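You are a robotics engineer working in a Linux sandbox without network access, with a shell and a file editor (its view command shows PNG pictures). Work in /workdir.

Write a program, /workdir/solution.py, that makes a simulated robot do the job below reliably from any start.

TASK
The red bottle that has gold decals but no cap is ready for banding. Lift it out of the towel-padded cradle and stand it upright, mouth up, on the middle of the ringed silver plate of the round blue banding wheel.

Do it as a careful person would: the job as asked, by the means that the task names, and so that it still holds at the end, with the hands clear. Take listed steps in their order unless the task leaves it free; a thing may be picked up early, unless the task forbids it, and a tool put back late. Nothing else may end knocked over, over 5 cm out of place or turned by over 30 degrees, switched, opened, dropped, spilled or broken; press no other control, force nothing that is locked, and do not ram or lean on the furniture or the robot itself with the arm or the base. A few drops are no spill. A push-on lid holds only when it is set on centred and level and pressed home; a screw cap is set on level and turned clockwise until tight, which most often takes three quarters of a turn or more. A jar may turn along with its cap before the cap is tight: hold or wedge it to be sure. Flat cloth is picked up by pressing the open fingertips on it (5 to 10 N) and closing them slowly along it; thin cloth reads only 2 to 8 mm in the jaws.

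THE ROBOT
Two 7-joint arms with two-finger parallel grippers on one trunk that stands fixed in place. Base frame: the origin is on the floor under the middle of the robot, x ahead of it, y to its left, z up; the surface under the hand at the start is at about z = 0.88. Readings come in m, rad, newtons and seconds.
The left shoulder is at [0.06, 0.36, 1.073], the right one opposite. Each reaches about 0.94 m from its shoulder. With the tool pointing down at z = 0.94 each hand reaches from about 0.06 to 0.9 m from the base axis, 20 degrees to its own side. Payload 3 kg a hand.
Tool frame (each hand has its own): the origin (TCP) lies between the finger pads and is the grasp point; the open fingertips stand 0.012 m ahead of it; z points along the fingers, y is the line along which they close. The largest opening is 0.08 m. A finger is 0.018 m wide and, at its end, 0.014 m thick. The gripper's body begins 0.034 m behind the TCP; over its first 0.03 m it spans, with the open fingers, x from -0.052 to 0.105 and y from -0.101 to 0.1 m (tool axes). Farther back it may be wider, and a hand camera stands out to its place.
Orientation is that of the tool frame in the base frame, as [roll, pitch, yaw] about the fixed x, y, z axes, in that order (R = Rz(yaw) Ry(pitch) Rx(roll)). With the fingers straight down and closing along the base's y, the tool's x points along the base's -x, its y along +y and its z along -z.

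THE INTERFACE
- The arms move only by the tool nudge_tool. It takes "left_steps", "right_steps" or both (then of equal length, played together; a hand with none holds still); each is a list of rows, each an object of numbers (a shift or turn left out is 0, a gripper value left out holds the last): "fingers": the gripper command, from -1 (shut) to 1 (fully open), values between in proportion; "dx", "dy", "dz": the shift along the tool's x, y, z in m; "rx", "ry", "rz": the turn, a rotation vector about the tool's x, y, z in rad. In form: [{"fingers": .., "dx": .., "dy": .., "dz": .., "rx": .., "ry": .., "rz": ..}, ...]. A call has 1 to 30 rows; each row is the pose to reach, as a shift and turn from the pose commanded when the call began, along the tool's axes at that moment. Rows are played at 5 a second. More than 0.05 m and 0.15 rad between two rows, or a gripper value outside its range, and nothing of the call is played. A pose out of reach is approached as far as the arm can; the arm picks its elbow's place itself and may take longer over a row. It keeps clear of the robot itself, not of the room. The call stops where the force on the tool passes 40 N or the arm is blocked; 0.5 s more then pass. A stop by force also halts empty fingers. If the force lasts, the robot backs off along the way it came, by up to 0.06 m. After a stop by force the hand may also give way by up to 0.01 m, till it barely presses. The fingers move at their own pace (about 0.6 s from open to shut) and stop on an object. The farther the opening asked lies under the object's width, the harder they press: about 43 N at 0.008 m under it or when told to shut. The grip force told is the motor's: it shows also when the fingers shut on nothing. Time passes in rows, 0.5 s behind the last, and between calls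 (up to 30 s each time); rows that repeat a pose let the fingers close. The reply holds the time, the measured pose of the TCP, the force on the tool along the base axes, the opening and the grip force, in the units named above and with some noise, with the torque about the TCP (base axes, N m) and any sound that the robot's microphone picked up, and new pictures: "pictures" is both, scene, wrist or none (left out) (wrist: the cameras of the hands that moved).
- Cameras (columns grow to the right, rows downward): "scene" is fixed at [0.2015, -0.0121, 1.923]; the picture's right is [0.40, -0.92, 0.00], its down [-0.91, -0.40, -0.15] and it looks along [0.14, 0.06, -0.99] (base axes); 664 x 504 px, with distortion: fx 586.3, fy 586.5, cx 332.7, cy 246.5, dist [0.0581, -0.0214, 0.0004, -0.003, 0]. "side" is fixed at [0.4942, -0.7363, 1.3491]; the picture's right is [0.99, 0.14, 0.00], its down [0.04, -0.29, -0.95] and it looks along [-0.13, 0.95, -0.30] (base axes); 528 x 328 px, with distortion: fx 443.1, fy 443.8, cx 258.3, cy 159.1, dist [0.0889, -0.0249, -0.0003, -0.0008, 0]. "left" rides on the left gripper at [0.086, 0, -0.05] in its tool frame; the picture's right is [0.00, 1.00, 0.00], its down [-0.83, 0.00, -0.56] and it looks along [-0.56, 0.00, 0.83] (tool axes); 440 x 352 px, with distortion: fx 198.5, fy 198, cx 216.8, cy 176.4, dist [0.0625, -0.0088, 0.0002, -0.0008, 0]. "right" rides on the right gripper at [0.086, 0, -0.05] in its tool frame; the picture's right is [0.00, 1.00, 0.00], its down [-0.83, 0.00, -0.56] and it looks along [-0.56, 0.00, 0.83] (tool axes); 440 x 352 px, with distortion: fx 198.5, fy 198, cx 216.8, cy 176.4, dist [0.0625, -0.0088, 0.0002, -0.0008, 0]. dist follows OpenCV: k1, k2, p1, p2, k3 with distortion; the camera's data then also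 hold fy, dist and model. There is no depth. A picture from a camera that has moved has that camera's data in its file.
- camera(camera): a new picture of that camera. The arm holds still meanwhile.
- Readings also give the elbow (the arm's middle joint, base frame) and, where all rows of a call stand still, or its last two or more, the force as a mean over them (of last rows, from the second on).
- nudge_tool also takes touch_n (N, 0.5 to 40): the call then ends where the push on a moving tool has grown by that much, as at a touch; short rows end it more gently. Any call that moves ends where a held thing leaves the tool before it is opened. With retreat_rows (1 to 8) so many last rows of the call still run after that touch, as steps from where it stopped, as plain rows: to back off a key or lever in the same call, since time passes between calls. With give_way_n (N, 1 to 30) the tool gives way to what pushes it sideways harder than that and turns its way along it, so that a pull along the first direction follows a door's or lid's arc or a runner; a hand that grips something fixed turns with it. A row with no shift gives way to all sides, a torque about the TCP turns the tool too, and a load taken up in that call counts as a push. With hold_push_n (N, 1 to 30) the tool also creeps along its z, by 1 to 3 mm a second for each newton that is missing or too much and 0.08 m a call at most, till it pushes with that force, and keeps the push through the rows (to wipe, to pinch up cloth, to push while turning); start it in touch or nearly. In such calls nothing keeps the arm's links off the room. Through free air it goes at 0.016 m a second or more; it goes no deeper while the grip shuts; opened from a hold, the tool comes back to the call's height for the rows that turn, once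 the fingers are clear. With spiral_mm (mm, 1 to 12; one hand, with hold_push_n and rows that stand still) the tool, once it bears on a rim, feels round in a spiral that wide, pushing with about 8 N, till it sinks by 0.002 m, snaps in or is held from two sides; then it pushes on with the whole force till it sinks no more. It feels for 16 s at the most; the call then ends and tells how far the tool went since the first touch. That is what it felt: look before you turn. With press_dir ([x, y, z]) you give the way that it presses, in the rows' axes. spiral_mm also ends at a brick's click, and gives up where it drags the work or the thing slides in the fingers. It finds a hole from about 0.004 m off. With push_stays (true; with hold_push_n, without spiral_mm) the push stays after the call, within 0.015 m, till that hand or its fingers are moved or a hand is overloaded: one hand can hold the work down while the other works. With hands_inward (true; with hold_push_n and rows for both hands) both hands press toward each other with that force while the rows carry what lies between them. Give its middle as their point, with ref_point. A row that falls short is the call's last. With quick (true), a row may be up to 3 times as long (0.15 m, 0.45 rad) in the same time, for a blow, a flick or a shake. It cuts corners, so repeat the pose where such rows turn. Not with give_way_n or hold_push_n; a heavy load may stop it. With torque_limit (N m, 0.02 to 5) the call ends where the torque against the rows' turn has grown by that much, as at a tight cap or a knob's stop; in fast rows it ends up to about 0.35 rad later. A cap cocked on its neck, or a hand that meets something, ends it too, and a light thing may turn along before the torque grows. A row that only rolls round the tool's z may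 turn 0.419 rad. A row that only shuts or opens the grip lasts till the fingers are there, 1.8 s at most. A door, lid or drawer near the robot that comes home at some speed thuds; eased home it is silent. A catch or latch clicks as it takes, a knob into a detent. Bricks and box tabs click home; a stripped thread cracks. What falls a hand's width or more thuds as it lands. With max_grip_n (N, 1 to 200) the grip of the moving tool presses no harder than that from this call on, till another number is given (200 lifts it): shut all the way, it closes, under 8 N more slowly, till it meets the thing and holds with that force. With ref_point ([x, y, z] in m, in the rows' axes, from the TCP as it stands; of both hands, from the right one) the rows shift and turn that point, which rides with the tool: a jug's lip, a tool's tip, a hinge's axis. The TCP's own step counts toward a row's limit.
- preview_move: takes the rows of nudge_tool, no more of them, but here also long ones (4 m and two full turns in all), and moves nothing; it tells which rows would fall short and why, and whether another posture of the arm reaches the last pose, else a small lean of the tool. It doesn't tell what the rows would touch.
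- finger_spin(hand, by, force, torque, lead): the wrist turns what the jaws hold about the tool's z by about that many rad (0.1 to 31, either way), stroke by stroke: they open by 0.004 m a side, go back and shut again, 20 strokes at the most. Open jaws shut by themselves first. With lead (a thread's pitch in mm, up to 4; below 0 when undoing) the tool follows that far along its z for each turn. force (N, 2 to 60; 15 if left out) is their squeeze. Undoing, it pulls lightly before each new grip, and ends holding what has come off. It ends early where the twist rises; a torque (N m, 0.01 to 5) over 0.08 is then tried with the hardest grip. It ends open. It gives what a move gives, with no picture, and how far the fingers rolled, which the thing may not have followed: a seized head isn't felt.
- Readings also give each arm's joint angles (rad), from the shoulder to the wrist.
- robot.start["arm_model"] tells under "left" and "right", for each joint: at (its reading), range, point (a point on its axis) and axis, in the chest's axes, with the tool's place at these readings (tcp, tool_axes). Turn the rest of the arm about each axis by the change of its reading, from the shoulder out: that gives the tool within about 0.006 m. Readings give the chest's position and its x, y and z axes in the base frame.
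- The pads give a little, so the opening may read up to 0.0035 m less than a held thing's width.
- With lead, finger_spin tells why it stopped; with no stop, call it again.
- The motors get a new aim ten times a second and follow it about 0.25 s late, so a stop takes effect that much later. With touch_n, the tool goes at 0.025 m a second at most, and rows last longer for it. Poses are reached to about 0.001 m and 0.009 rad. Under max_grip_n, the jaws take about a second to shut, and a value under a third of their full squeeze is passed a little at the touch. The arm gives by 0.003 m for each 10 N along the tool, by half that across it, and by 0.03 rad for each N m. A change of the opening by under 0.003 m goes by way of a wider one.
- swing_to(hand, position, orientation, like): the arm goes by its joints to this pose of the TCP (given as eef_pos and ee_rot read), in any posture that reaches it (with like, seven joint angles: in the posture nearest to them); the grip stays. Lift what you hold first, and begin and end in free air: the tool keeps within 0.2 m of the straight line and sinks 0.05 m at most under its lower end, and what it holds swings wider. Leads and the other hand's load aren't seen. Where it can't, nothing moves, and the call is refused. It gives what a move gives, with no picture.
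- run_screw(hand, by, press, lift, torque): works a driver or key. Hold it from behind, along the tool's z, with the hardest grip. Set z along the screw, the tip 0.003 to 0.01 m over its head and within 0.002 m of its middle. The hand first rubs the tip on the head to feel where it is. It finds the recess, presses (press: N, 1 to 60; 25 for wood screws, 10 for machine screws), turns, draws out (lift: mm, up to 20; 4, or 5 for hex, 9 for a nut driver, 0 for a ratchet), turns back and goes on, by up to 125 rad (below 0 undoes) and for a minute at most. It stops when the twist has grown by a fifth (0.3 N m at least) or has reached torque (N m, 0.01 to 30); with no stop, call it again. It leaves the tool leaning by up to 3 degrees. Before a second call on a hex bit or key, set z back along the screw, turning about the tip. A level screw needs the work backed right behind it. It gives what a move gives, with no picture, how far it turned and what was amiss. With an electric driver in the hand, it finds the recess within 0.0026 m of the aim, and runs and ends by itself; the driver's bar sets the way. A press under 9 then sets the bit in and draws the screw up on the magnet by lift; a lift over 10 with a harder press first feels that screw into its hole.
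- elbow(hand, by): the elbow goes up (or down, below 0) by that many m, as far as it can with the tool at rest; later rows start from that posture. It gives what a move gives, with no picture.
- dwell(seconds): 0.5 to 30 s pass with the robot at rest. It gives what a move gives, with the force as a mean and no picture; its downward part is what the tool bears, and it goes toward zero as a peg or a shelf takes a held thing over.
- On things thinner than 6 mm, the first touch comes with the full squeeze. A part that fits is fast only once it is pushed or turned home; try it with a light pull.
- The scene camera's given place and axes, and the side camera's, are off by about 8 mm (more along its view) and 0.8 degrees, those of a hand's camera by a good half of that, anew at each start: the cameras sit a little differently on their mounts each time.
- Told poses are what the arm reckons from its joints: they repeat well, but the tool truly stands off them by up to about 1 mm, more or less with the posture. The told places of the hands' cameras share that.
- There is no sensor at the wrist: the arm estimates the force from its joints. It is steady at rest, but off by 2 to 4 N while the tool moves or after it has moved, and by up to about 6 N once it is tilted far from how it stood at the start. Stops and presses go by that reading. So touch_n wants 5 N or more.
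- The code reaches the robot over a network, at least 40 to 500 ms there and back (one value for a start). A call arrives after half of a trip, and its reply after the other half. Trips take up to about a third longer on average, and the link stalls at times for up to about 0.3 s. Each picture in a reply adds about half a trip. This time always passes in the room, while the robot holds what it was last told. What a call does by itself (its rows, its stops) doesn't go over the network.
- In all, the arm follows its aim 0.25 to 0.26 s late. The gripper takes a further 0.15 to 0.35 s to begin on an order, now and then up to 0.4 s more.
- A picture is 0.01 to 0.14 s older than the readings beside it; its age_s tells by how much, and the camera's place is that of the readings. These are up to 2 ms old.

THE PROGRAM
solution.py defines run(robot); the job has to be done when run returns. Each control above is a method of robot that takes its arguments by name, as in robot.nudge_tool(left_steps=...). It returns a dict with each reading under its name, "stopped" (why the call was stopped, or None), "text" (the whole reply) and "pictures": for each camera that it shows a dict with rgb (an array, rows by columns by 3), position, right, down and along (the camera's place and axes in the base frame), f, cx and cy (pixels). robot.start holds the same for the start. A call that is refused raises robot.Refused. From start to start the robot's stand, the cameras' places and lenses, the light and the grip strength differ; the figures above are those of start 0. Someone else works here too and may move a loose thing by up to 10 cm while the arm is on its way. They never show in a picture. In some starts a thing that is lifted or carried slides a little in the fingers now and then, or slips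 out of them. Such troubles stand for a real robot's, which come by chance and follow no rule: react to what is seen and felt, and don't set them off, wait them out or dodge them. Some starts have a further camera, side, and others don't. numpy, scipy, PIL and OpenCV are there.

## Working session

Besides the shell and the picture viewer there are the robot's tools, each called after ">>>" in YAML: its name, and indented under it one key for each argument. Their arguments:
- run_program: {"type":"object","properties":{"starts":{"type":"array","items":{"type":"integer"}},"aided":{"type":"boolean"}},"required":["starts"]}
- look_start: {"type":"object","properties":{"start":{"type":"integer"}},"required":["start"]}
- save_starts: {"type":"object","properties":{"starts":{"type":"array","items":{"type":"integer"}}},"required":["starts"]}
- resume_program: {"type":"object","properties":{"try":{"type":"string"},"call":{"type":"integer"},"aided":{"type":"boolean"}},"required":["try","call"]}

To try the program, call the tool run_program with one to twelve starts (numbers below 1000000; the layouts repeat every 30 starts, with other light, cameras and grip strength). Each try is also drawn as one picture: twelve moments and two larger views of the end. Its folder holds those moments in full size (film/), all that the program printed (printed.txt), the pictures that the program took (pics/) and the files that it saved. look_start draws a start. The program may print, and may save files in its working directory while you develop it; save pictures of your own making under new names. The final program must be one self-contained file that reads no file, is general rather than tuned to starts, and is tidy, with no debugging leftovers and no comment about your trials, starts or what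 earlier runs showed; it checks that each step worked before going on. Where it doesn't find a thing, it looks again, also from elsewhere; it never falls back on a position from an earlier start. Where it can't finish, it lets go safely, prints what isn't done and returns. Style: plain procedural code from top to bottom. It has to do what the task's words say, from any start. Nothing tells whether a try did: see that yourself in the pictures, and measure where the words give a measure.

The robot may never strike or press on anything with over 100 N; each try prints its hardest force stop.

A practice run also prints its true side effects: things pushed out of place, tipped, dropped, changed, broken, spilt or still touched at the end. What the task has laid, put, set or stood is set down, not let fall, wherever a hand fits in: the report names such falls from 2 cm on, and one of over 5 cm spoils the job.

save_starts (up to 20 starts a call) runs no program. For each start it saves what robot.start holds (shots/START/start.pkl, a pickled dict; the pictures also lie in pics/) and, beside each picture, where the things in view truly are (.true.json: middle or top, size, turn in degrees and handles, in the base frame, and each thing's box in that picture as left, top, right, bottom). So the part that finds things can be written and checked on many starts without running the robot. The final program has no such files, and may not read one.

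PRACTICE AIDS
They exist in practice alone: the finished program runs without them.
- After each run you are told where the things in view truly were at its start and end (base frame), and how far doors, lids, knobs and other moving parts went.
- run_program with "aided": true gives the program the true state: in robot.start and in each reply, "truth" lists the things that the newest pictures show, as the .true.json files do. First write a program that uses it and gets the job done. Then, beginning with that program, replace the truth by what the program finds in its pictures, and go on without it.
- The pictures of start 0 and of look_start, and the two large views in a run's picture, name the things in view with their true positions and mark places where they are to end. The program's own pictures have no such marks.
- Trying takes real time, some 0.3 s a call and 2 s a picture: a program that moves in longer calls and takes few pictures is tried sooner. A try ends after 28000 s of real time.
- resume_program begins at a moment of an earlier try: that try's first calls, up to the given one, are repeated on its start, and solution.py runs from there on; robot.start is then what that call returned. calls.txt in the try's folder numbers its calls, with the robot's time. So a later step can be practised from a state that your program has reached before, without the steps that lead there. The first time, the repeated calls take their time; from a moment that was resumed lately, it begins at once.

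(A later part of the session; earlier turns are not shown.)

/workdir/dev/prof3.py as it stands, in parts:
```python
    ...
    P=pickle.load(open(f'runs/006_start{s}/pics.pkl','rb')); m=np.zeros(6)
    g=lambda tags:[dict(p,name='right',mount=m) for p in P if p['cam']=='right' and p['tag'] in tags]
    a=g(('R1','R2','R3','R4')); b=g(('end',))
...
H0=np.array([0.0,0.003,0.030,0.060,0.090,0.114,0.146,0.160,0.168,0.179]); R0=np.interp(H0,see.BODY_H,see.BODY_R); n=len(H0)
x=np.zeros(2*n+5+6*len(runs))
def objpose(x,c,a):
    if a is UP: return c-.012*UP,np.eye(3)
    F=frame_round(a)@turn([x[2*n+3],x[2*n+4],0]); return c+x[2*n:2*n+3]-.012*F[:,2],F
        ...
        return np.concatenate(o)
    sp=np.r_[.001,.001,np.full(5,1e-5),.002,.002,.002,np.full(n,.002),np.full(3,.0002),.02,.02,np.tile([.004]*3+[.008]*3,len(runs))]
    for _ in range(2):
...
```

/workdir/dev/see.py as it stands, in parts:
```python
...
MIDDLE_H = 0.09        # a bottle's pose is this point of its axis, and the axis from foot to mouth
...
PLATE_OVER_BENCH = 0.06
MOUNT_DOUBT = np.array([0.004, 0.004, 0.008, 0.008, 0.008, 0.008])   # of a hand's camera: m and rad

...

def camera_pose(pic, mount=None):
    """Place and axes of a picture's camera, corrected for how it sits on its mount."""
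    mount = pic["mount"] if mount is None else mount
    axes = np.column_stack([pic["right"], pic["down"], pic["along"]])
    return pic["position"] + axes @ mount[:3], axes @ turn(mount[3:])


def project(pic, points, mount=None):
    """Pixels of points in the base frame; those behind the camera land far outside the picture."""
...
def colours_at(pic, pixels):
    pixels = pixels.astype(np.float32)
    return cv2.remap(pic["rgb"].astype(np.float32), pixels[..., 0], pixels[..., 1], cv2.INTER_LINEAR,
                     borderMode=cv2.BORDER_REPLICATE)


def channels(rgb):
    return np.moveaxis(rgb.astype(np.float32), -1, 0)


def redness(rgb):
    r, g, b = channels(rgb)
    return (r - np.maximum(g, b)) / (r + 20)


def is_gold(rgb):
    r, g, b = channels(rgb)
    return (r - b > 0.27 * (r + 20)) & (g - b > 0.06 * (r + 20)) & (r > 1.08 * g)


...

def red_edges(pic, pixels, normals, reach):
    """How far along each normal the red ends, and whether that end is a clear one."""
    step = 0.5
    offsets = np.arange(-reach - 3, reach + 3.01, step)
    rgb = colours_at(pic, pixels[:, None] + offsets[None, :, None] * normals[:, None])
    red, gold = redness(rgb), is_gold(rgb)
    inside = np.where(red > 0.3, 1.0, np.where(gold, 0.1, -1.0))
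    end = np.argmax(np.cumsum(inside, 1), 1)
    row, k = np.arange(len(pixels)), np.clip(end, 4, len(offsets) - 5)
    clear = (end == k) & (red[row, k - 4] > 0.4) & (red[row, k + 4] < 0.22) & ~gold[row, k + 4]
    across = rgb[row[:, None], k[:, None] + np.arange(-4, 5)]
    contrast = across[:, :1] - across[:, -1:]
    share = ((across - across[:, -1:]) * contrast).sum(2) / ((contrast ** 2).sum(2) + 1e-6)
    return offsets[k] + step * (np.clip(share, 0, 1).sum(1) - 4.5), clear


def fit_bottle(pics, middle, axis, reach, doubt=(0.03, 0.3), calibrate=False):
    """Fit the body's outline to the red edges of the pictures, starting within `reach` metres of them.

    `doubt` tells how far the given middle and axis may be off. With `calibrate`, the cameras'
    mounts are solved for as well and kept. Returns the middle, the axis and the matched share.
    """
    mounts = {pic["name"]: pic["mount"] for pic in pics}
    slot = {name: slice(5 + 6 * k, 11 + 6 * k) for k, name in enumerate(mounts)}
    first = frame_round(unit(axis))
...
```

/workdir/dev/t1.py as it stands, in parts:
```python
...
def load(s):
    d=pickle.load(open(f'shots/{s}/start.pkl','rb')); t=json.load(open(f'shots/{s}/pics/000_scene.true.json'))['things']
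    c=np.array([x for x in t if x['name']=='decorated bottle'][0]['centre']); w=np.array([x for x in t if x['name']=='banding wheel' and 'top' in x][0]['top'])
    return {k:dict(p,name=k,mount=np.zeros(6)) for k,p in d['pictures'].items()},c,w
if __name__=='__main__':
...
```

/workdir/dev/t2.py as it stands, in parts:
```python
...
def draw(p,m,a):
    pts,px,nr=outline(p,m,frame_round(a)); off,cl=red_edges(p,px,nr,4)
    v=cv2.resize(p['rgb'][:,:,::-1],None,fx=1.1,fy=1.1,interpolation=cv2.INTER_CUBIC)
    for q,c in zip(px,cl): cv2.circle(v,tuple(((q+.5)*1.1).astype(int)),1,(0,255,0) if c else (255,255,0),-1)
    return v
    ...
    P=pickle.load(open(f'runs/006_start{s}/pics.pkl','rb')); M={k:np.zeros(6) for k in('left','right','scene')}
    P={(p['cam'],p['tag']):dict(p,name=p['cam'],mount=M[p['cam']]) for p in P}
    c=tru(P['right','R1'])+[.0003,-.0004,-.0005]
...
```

View /workdir/dev/v.png

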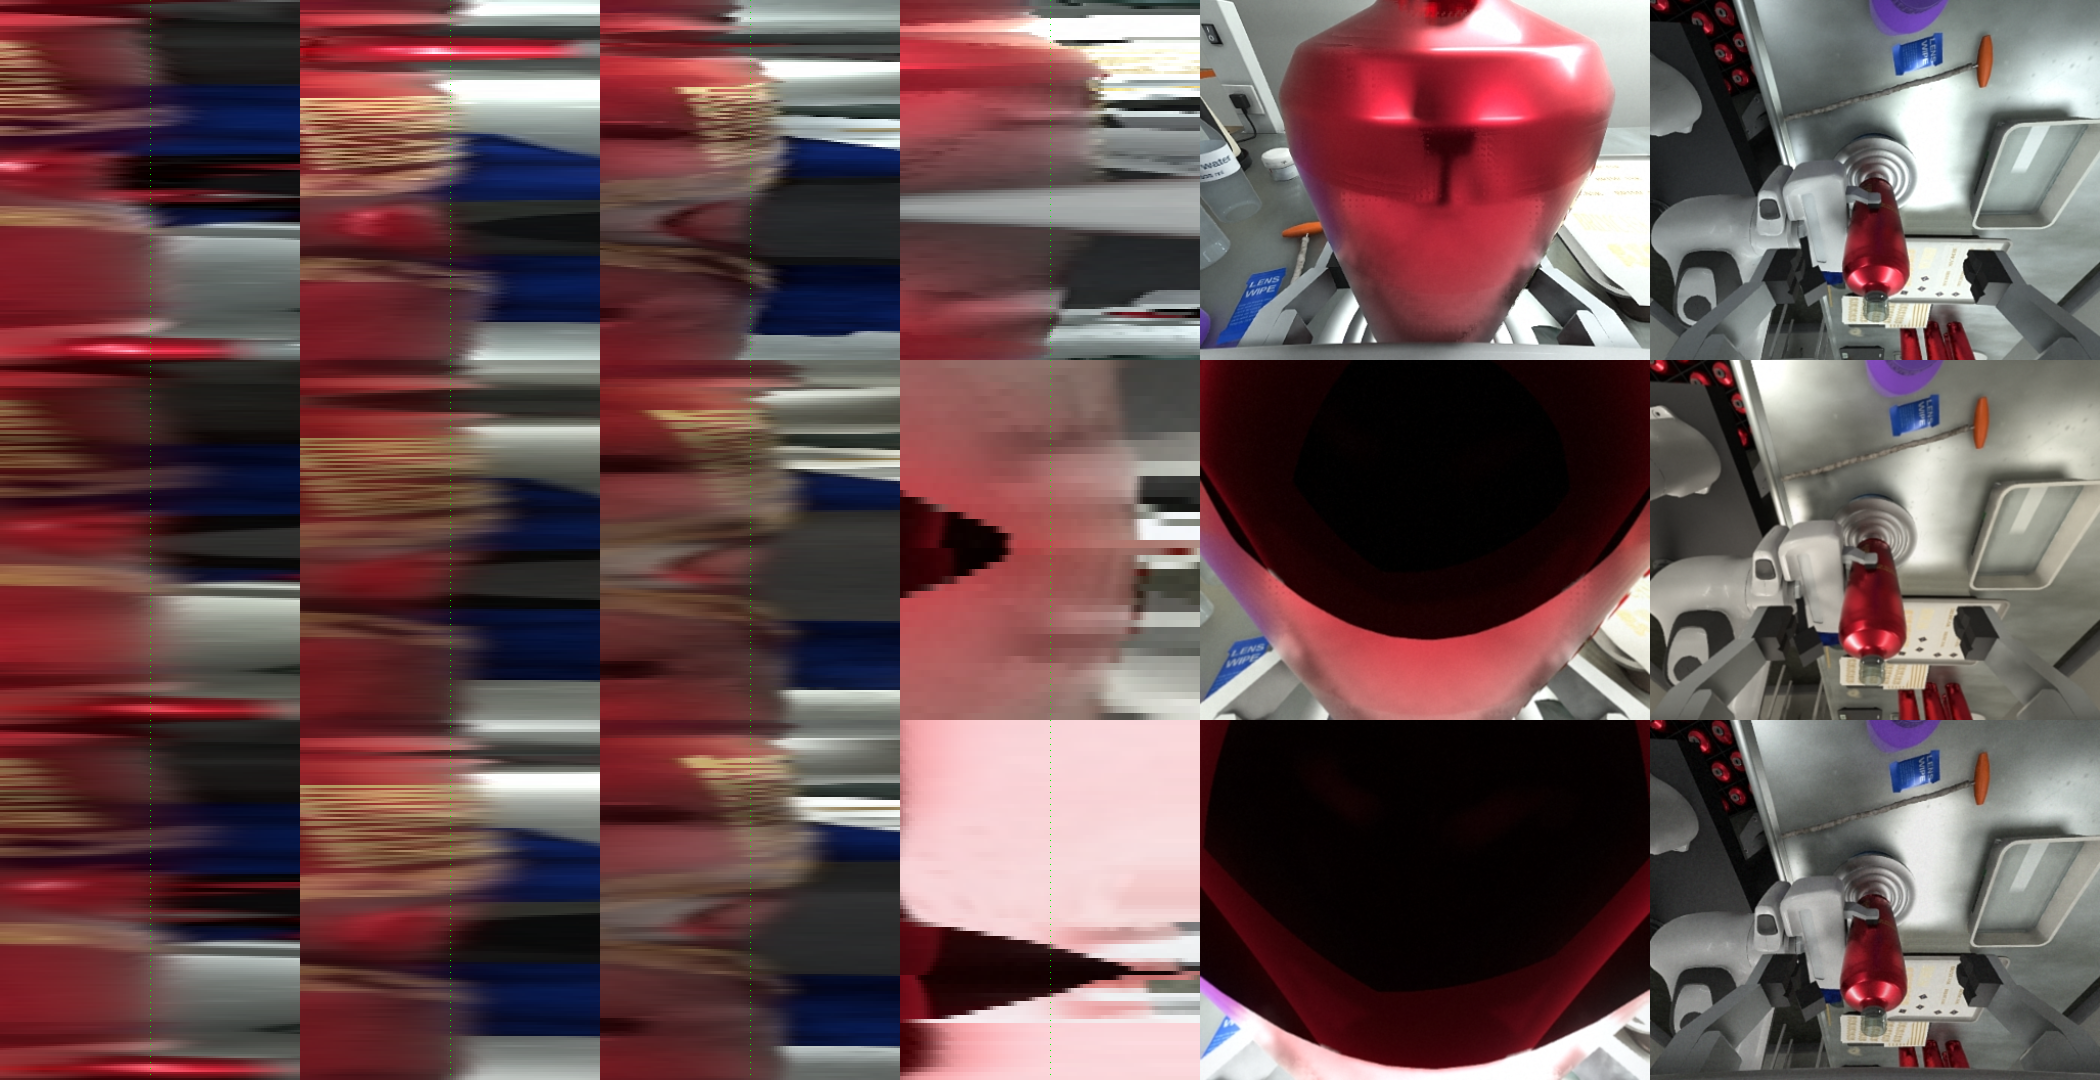

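```bash
cd /workdir; python3 - <<'E'
s=open('dev/see.py').read()
a=s.index("def red_edges"); b=s.index("def fit_bottle")
s=s[:a]+'''def red_edges(pic, pixels, normals, reach):
    """How far along each normal the bottle's colours end, and whether that end is a clear one."""
    offsets = np.arange(-reach - 5, reach + 5.01, 0.5)
    rgb = colours_at(pic, pixels[:, None] + offsets[None, :, None] * normals[:, None])
    red, gold = redness(rgb), is_gold(rgb)
    inside = np.where(gold, 0.5, np.clip((red - 0.17) / 0.1, -1, 1))
    end = np.argmax(np.cumsum(inside, 1), 1)
    row, near = np.arange(len(pixels)), np.clip(end, 7, len(offsets) - 10)
    # The red pales toward the rim, so the edge is the sharpest step in colour near that end.
    window = near[:, None] + np.arange(-3, 6)
    tone = np.sqrt(rgb + 5)
    step = np.linalg.norm(tone[row[:, None], window + 1] - tone[row[:, None], window - 1], axis=2)
    weight = np.maximum(step - 0.7 * step.max(1, keepdims=True), 1e-9)
    offset = (weight * offsets[window]).sum(1) / weight.sum(1)
    clear = ((end == near) & (step.max(1) > 0.6) & (red[row[:, None], near[:, None] - np.arange(8)].max(1) > 0.25)
             & (inside[row, near + 8] < 0))
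    return offset, clear


'''+s[b:]
s=s.replace('''def camera_pose(''','''def prepared(pic, name, mount):
    """A picture with its colour cast taken out, and with its camera's name and mount correction."""
    rgb = pic["rgb"].astype(np.float32)
    high, low = rgb.max(2), rgb.min(2)
    grey = rgb[(high > 50) & (high < 240) & (low > 0.7 * high)]
    if len(grey) > 1000:
        cast = np.median(grey / grey.mean(1, keepdims=True), axis=0)
        rgb = np.where(low[..., None] > 245, rgb, rgb / cast)
    return dict(pic, rgb=rgb, name=name, mount=mount)


def camera_pose(''',1)
s=s.replace('''pic["rgb"].astype(np.float32), pixels[..., 0]''','''pic["rgb"], pixels[..., 0]''').replace("return np.moveaxis(rgb.astype(np.float32), -1, 0)","return np.moveaxis(rgb, -1, 0)")
open('dev/see.py','w').write(s)
import re
for f in ('prof3','t1','t2'):
    s=open(f'dev/{f}.py').read()
    s=s.replace("dict(p,name='right',mount=m)","prepared(p,'right',m)").replace("dict(p,name=k,mount=np.zeros(6))","prepared(p,k,np.zeros(6))").replace("dict(p,name=p['cam'],mount=M[p['cam']])","prepared(p,p['cam'],M[p['cam']])").replace("[.004]*3+[.008]*3","MOUNT_DOUBT").replace("p['rgb'][:,:,::-1]","np.clip(p['rgb'][:,:,::-1],0,255).astype(np.uint8)")
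    open(f'dev/{f}.py','w').write(s)
E
python3 dev/prof3.py
```

```text
0 6640 0.9796278104744756
1 7165 0.6714253161018996
2 7131 0.6130456514809747
3 7048 0.5846680009202292
4 7062 0.5716072851638996
5 7062 0.5644577294974694
6 7059 0.5566948659697751
[0.0015 0.003  0.03   0.06   0.09   0.114  0.146  0.1608 0.1697 0.1786]
[0.0331 0.0322 0.0359 0.0377 0.039  0.0401 0.041  0.0395 0.0338 0.0134]
[ 0.0002 -0.0002  0.0001  0.003   0.0063] [ 0.9588 -0.0217  0.2831]
[[-0.0056 -0.0032  0.0114 -0.0023  0.0046 -0.0022]
 [-0.0026  0.0006 -0.0143  0.001  -0.0103 -0.0041]
 [-0.0005 -0.0025 -0.0023 -0.0099  0.0023  0.0011]
 [-0.0013  0.0003  0.0059 -0.0022  0.0091 -0.0042]
 [-0.0003  0.0017  0.0068 -0.0088  0.0008  0.0082]
 [-0.0008 -0.0009  0.0015 -0.0081  0.0037 -0.004 ]
 [ 0.004   0.0008 -0.0009 -0.001  -0.0034 -0.0033]
 [-0.0027  0.0014  0.0103 -0.0074  0.0078 -0.0065]
 [ 0.0067 -0.0019 -0.0072 -0.006  -0.0086 -0.0085]]
```

```bash
cd /workdir; cat >> dev/prof3.py <<'E'
im=np.full((1000,1900,3),255,np.uint8)
tags=['R1','R2','R3','R4','end']
for i,tg in enumerate(tags):
    for d in (-2,-1,0,1,2): cv2.line(im,(0,100+200*i-d*35),(1900,100+200*i-d*35),(200,200,200) if d else (0,0,0))
    cv2.putText(im,tg,(5,20+200*i),0,.7,(0,0,0))
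for k in range(0,190,10): cv2.putText(im,str(k),(40+k*10,995),0,.5,(0,0,0))
for p,sl,c,a,t,th,fo,nr in E:
    if p['tag'] not in tags: continue
    at,F=objpose(x,c,a); h=np.interp(t,np.arange(n),H0+x[:n]); r=np.interp(t,np.arange(n),R0+x[n:2*n]); X=at+np.c_[r*np.cos(th),r*np.sin(th),h-MIDDLE_H]@F.T
    e=((fo-project(p,X,x[sl]))*nr).sum(1)*np.linalg.norm(X-p['position'],axis=1)/p['f']*1000
    side=(X-at)@np.cross(F[:,2],p['position']-at)>0
    for hh,ee,sd in zip(h,e,side): cv2.circle(im,(int(50+hh*10000),int(100+200*tags.index(p['tag'])-np.clip(ee,-2.8,2.8)*35)),2,(255,0,0) if sd else (0,0,255),-1)
cv2.imwrite('dev/v.png',im)
E
python3 dev/prof3.py >/dev/null
```

```text
(no output)
```

View /workdir/dev/v.png

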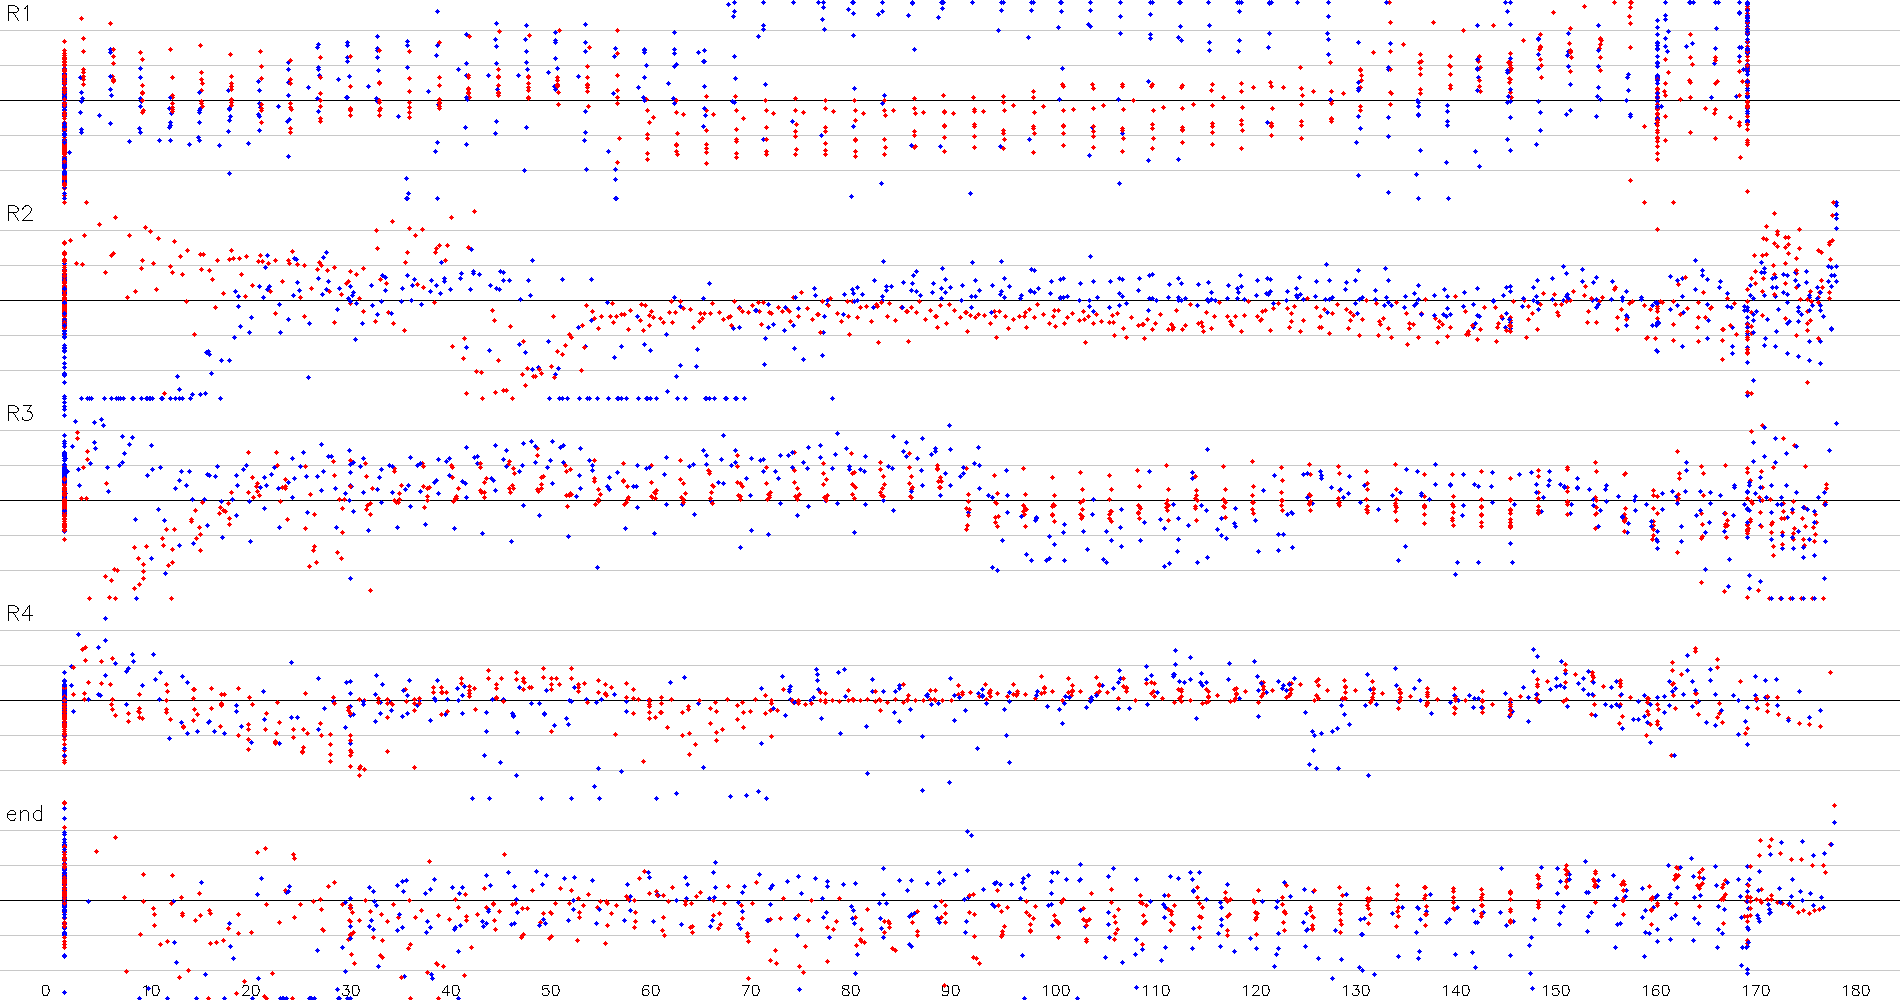

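```bash
cd /workdir && ls && ls dev runs && cat dev/see.py
```

```text
dev
pics
runs
shots
solution.py
start0
dev:
c0.png
c1.png
crop.py
e1.py
e2.py
e3.py
edges.pkl
k1.py
kin.py
lib.py
list.py
m0.png
m1.png
m2.png
mont.py
mounts.pkl
mp.py
prof.py
prof2.py
prof3.py
see.py
t1.py
t2.py
t3.py
v.png

runs:
003_start1
004_start1
005_start1
006_start0
006_start2
006_start3
006_start4
006_start5
006_start6
006_start7
006_start8
"""Lift the decorated red bottle out of its cradle and stand it on the banding wheel."""
import cv2
import numpy as np
from scipy.optimize import least_squares
from scipy.signal import fftconvolve
from scipy.spatial.transform import Rotation

UP = np.array([0.0, 0.0, 1.0])
BENCH_Z = 0.88
BENCH_X, BENCH_Y = (0.15, 0.95), (-0.65, 0.70)   # the part of the bench that is searched

# The bottle's red body: its radius at each height over the foot.
BODY_H = np.array([0.001, 0.060, 0.090, 0.114, 0.146, 0.161, 0.169, 0.181])
BODY_R = np.array([0.0325, 0.0363, 0.0381, 0.0395, 0.0407, 0.0392, 0.0338, 0.011])
MIDDLE_H = 0.09        # a bottle's pose is this point of its axis, and the axis from foot to mouth
RINGS_R = 0.072        # the rings of the plate lie within this radius
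PLATE_OVER_BENCH = 0.06
MOUNT_DOUBT = np.array([0.004, 0.004, 0.008, 0.008, 0.008, 0.008])   # of a hand's camera: m and rad


# ---------------------------------------------------------------- geometry

def unit(v):
    v = np.asarray(v, float)
    return v / np.linalg.norm(v, axis=-1, keepdims=True)


def frame(z, x):
    """Right-handed axes (as columns) with this z, and an x as near to the given one as can be."""
    z = unit(z)
    x = unit(np.asarray(x, float) - z * np.dot(x, z))
    return np.column_stack([x, np.cross(z, x), z])


def frame_round(z):
    return frame(z, np.eye(3)[np.argmin(np.abs(z))])


def turn(vector):
    return cv2.Rodrigues(np.asarray(vector, float))[0]


def angle_between(a, b):
    return np.arccos(np.clip(np.dot(unit(a), unit(b)), -1, 1))


# ---------------------------------------------------------------- cameras

def prepared(pic, name, mount):
    """A picture with its colour cast taken out, and with its camera's name and mount correction."""
    rgb = pic["rgb"].astype(np.float32)
    high, low = rgb.max(2), rgb.min(2)
    grey = rgb[(high > 50) & (high < 240) & (low > 0.7 * high)]
    if len(grey) > 1000:
        cast = np.median(grey / grey.mean(1, keepdims=True), axis=0)
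        rgb = np.where(low[..., None] > 245, rgb, rgb / cast)
    return dict(pic, rgb=rgb, name=name, mount=mount)


def camera_pose(pic, mount=None):
    """Place and axes of a picture's camera, corrected for how it sits on its mount."""
    mount = pic["mount"] if mount is None else mount
    axes = np.column_stack([pic["right"], pic["down"], pic["along"]])
    return pic["position"] + axes @ mount[:3], axes @ turn(mount[3:])


def project(pic, points, mount=None):
    """Pixels of points in the base frame; those behind the camera land far outside the picture."""
    origin, axes = camera_pose(pic, mount)
    local = (np.asarray(points) - origin) @ axes
    depth = np.maximum(local[..., 2], 1e-6)
    x, y = np.clip(local[..., 0] / depth, -1.6, 1.6), np.clip(local[..., 1] / depth, -1.6, 1.6)
    k1, k2, p1, p2, k3 = pic.get("dist", np.zeros(5))
    r2 = x * x + y * y
    gain = 1 + r2 * (k1 + r2 * (k2 + r2 * k3))
    u = x * gain + 2 * p1 * x * y + p2 * (r2 + 2 * x * x)
    v = y * gain + 2 * p2 * x * y + p1 * (r2 + 2 * y * y)
    return np.stack([pic["f"] * u + pic["cx"], pic.get("fy", pic["f"]) * v + pic["cy"]], -1)


def rays(pic, pixels):
    matrix = np.array([[pic["f"], 0, pic["cx"]], [0, pic.get("fy", pic["f"]), pic["cy"]], [0, 0, 1]])
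    flat = cv2.undistortPoints(np.asarray(pixels, float).reshape(-1, 1, 2), matrix,
                               np.asarray(pic.get("dist", np.zeros(5)), float)).reshape(-1, 2)
    return unit(np.column_stack([flat, np.ones(len(flat))])) @ camera_pose(pic)[1].T


def in_picture(pic, pixels, margin=2):
    height, width = pic["rgb"].shape[:2]
    u, v = pixels[..., 0], pixels[..., 1]
    return (u >= margin) & (v >= margin) & (u < width - margin - 1) & (v < height - margin - 1)


def colours_at(pic, pixels):
    pixels = pixels.astype(np.float32)
    return cv2.remap(pic["rgb"], pixels[..., 0], pixels[..., 1], cv2.INTER_LINEAR,
                     borderMode=cv2.BORDER_REPLICATE)


def channels(rgb):
    return np.moveaxis(rgb, -1, 0)


def redness(rgb):
    r, g, b = channels(rgb)
    return (r - np.maximum(g, b)) / (r + 20)


def is_gold(rgb):
    r, g, b = channels(rgb)
    return (r - b > 0.27 * (r + 20)) & (g - b > 0.06 * (r + 20)) & (r > 1.08 * g)


def is_blue(rgb):
    r, g, b = channels(rgb)
    return (b - r > 0.3 * (b + 10)) & (b > 1.08 * g) & (g > 0.9 * r)


# ---------------------------------------------------------------- finding the bottle

def body_points(steps):
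    """Circles on the bottle's body, in its own frame."""
    around = np.linspace(0, 2 * np.pi, steps, endpoint=False)
    return np.column_stack([np.outer(BODY_R, np.cos(around)).ravel(), np.outer(BODY_R, np.sin(around)).ravel(),
                            np.repeat(BODY_H - MIDDLE_H, steps)])


def outline(pic, middle, axes):
    """The body's outline in a picture: its points in the bottle's frame, their pixels and outward normals."""
    body = body_points(90)
    sight = middle + body @ axes.T - camera_pose(pic)[0]
    local = sight @ frame_round(unit(sight[np.argmin(np.linalg.norm(sight, axis=1))]))
    flat = local[:, :2] / np.maximum(local[:, 2:], 1e-4)
    ring = body[cv2.convexHull(flat.astype(np.float32), returnPoints=False)[:, 0]]
    ring = np.vstack([ring, ring[:1]])
    length = np.r_[0, np.cumsum(np.linalg.norm(np.diff(ring, axis=0), axis=1))]
    at = np.linspace(0, length[-1], 180, endpoint=False)
    points = np.column_stack([np.interp(at, length, ring[:, k]) for k in range(3)])
    pixels = project(pic, middle + points @ axes.T)
    tangent = np.roll(pixels, -1, 0) - np.roll(pixels, 1, 0) + 1e-9
    seen = in_picture(pic, pixels, 3)
    return points[seen], pixels[seen], unit(np.column_stack([tangent[:, 1], -tangent[:, 0]]))[seen]


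def red_edges(pic, pixels, normals, reach):
    """How far along each normal the bottle's colours end, and whether that end is a clear one."""
    offsets = np.arange(-reach - 5, reach + 5.01, 0.5)
    rgb = colours_at(pic, pixels[:, None] + offsets[None, :, None] * normals[:, None])
    red, gold = redness(rgb), is_gold(rgb)
    inside = np.where(gold, 0.5, np.clip((red - 0.17) / 0.1, -1, 1))
    end = np.argmax(np.cumsum(inside, 1), 1)
    row, near = np.arange(len(pixels)), np.clip(end, 7, len(offsets) - 10)
    # The red pales toward the rim, so the edge is the sharpest step in colour near that end.
    window = near[:, None] + np.arange(-3, 6)
    tone = np.sqrt(rgb + 5)
    step = np.linalg.norm(tone[row[:, None], window + 1] - tone[row[:, None], window - 1], axis=2)
    weight = np.maximum(step - 0.7 * step.max(1, keepdims=True), 1e-9)
    offset = (weight * offsets[window]).sum(1) / weight.sum(1)
    clear = ((end == near) & (step.max(1) > 0.6) & (red[row[:, None], near[:, None] - np.arange(8)].max(1) > 0.25)
             & (inside[row, near + 8] < 0))
    return offset, clear


def fit_bottle(pics, middle, axis, reach, doubt=(0.03, 0.3), calibrate=False):
    """Fit the body's outline to the red edges of the pictures, starting within `reach` metres of them.

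    `doubt` tells how far the given middle and axis may be off. With `calibrate`, the cameras'
    mounts are solved for as well and kept. Returns the middle, the axis and the matched share.
    """
    mounts = {pic["name"]: pic["mount"] for pic in pics}
    slot = {name: slice(5 + 6 * k, 11 + 6 * k) for k, name in enumerate(mounts)}
    first = frame_round(unit(axis))
    mount_doubt = MOUNT_DOUBT * (1.0 if calibrate else 0.25)
    spread = np.r_[[doubt[0]] * 3, [doubt[1]] * 2, np.tile(mount_doubt, len(mounts))]
    x = np.zeros(len(spread))

    def placed(x):
        return middle + x[:3], first @ turn([x[3], x[4], 0])

    def misses(x, edges):
        at, axes = placed(x)
        return np.concatenate([
            ((project(pic, at + points @ axes.T, pic["mount"] + x[slot[pic["name"]]]) - found) * normals).sum(1) / scale
            for pic, points, found, normals, scale in edges])

    matched = 0.0
    for shrink in (1, 1, 0.7, 0.5, 0.3, 0.15, 0.0, 0.0):
        at, axes = placed(x)
        edges, sampled = [], 0
        for pic in pics:
            moved = dict(pic, mount=pic["mount"] + x[slot[pic["name"]]])
            points, pixels, normals = outline(moved, at, axes)
            if len(points) < 10:
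                continue
            per_metre = pic["f"] / np.linalg.norm(at - pic["position"])
            span = int(np.clip(shrink * reach * per_metre, 3, 40))
            offset, clear = red_edges(pic, pixels, normals, span)
            found = pixels + offset[:, None] * normals
            edges.append((pic, points[clear], found[clear], normals[clear], 0.2 * span))
            sampled += len(points)
        if sum(len(edge[1]) for edge in edges) < 15:
            return middle, unit(axis), 0.0
        for _ in range(3):
            miss = misses(x, edges)
            slope = np.column_stack([(misses(x + 1e-5 * e, edges) - miss) / 1e-5 for e in np.eye(len(x))])
            weighted = slope.T * 0.3 / (1 + miss ** 2)
            x = x - np.linalg.solve(weighted @ slope + np.diag(spread ** -2.0), weighted @ miss + x / spread ** 2)
        matched = np.sum(np.abs(misses(x, edges)) < 2) / sampled
    if calibrate and matched > 0.3:
        for name, mount in mounts.items():
            mount += x[slot[name]]
    at, axes = placed(x)
    return at, axes[:, 2], matched


def cover(pic, middle, axis):
    """The shares of red and of gold within the body's outline, and of blue round about it."""
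    pixels = outline(pic, middle, frame_round(axis))[1]
    if len(pixels) < 10:
        return 0.0, 0.0, 0.0
    mask = np.zeros(pic["rgb"].shape[:2], np.uint8)
    cv2.fillConvexPoly(mask, cv2.convexHull(np.round(pixels).astype(np.int32)), 1)
    width = int(np.clip(0.02 * pic["f"] / np.linalg.norm(middle - pic["position"]), 2, 30))
    within = pic["rgb"][cv2.erode(mask, np.ones((3, 3))) > 0]
    round_about = pic["rgb"][cv2.dilate(mask, np.ones((2 * width + 1,) * 2)) > mask]
    if min(len(within), len(round_about)) == 0:
        return 0.0, 0.0, 0.0
    gold = is_gold(within)
    return np.mean((redness(within) > 0.3) & ~gold), gold.mean(), is_blue(round_about).mean()


def over_bench(point):
    return (BENCH_X[0] < point[0] < BENCH_X[1] and BENCH_Y[0] < point[1] < BENCH_Y[1]
            and -0.04 < point[2] - BENCH_Z < 0.25)


def pose_guesses(pic, contour):
    """Poses, lying either way round or standing, that would give a red patch of this shape."""
    sight = rays(pic, contour)
    view = frame_round(unit(sight.mean(0)))
    local = sight @ view
    corners = cv2.boxPoints(cv2.minAreaRect((local[:, :2] / local[:, 2:]).astype(np.float32)))
    short, long = sorted([corners[1] - corners[0], corners[2] - corners[1]], key=np.linalg.norm)
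    distance = 2 * BODY_R.max() / max(np.linalg.norm(short), 1e-3)
    origin = camera_pose(pic)[0]
    centre = origin + distance * view @ np.r_[corners.mean(0), 1]
    if not over_bench(np.r_[centre[:2], np.clip(BENCH_Z, centre[2] - 0.15, centre[2] + 0.15)]):
        return []
    level = unit(np.cross(view[:, :2] @ short, UP) + 1e-9)
    guesses = [(centre, UP)]
    for axis in (unit(level + 0.15 * UP), unit(-level + 0.15 * UP)):
        foreshortening = max(np.linalg.norm(np.cross(axis, view[:, 2])), 0.5)
        half = min(0.5 * distance * np.linalg.norm(long) / foreshortening, 0.1)
        guesses.append((centre + (half + MIDDLE_H - BODY_H[-1]) * axis, axis))
    return guesses


def spot_bottles(pic):
    """The red bottles with gold decals on the bench in one picture, the clearest first."""
    red = cv2.morphologyEx((redness(pic["rgb"]) > 0.35).astype(np.uint8), cv2.MORPH_OPEN, np.ones((2, 2)))
    red = cv2.morphologyEx(red, cv2.MORPH_CLOSE, np.ones((5, 5)))
    patches = sorted(cv2.findContours(red, cv2.RETR_EXTERNAL, cv2.CHAIN_APPROX_NONE)[0], key=cv2.contourArea)
    bottles = []
    for patch in patches[-6:]:
        if cv2.contourArea(patch) < 250:
            continue
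        fits = [fit_bottle([pic], middle, axis, 0.03, (0.04, 0.15)) for middle, axis in pose_guesses(pic, patch)]
        if not fits:
            continue
        middle, axis, matched = max(fits, key=lambda fit: fit[2])
        red_share, gold_share, blue_share = cover(pic, middle, axis)
        if over_bench(middle) and matched > 0.3 and red_share > 0.4 and gold_share > 0.015:
            bottles.append({"middle": middle, "axis": axis, "matched": matched, "on_towel": blue_share > 0.05})
    return sorted(bottles, key=lambda bottle: -bottle["matched"])


# ---------------------------------------------------------------- finding the wheel

def edges_from_above(pic, xs, ys, z):
    """Brightness edges of the picture laid on a level plane, as complex numbers up to 1 long."""
    x, y = np.meshgrid(xs, ys)
    pixels = project(pic, np.stack([x, y, np.full_like(x, z)], -1))
    rgb = colours_at(pic, pixels)
    grey = cv2.GaussianBlur(np.log(rgb.mean(2) + 15), (0, 0), 0.001 / (xs[1] - xs[0]) + 0.5)
    edge = (cv2.Scharr(grey, -1, 1, 0) + 1j * cv2.Scharr(grey, -1, 0, 1)) / (32 * (xs[1] - xs[0]))
    usable = cv2.erode((in_picture(pic, pixels) & (redness(rgb) < 0.25)).astype(np.uint8), np.ones((5, 5)))
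    return x + 1j * y, usable * edge / np.sqrt(np.abs(edge) ** 2 + 8.0 ** 2)


def spot_plate(pic, z):
    """The middle of the best set of concentric rings, taken to lie at height z, and how ring-like it is."""
    step = 0.002
    place, edge = edges_from_above(pic, np.arange(*BENCH_X, step), np.arange(*BENCH_Y, step), z)
    span = step * np.arange(-round(RINGS_R / step), round(RINGS_R / step) + 1)
    spoke = span[None] + 1j * span[:, None]
    kernel = np.exp(-2j * np.angle(spoke)) * (np.abs(spoke) < RINGS_R) * (np.abs(spoke) > 0.008)
    score = fftconvolve(edge ** 2, kernel, mode="same").real / np.abs(kernel).sum()
    middle = place.flat[np.argmax(score)]

    span = np.arange(-RINGS_R - 0.01, RINGS_R + 0.01, 0.001)
    place, edge = edges_from_above(pic, middle.real + span, middle.imag + span, z)
    normal = np.exp(1j * np.angle(edge)).ravel()
    lines = np.column_stack([-normal.imag, normal.real])
    for _ in range(8):
        spoke = place.ravel() - middle
        miss = lines[:, 0] * spoke.real + lines[:, 1] * spoke.imag
        weight = np.abs(edge.ravel()) ** 2 * (np.abs(spoke) < RINGS_R) / (1 + (miss / 0.003) ** 2) ** 2
        shift = np.linalg.solve((lines.T * weight) @ lines + np.eye(2), (lines.T * weight) @ miss)
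        middle += shift[0] + 1j * shift[1]
    return np.array([middle.real, middle.imag, z]), score.max()
```

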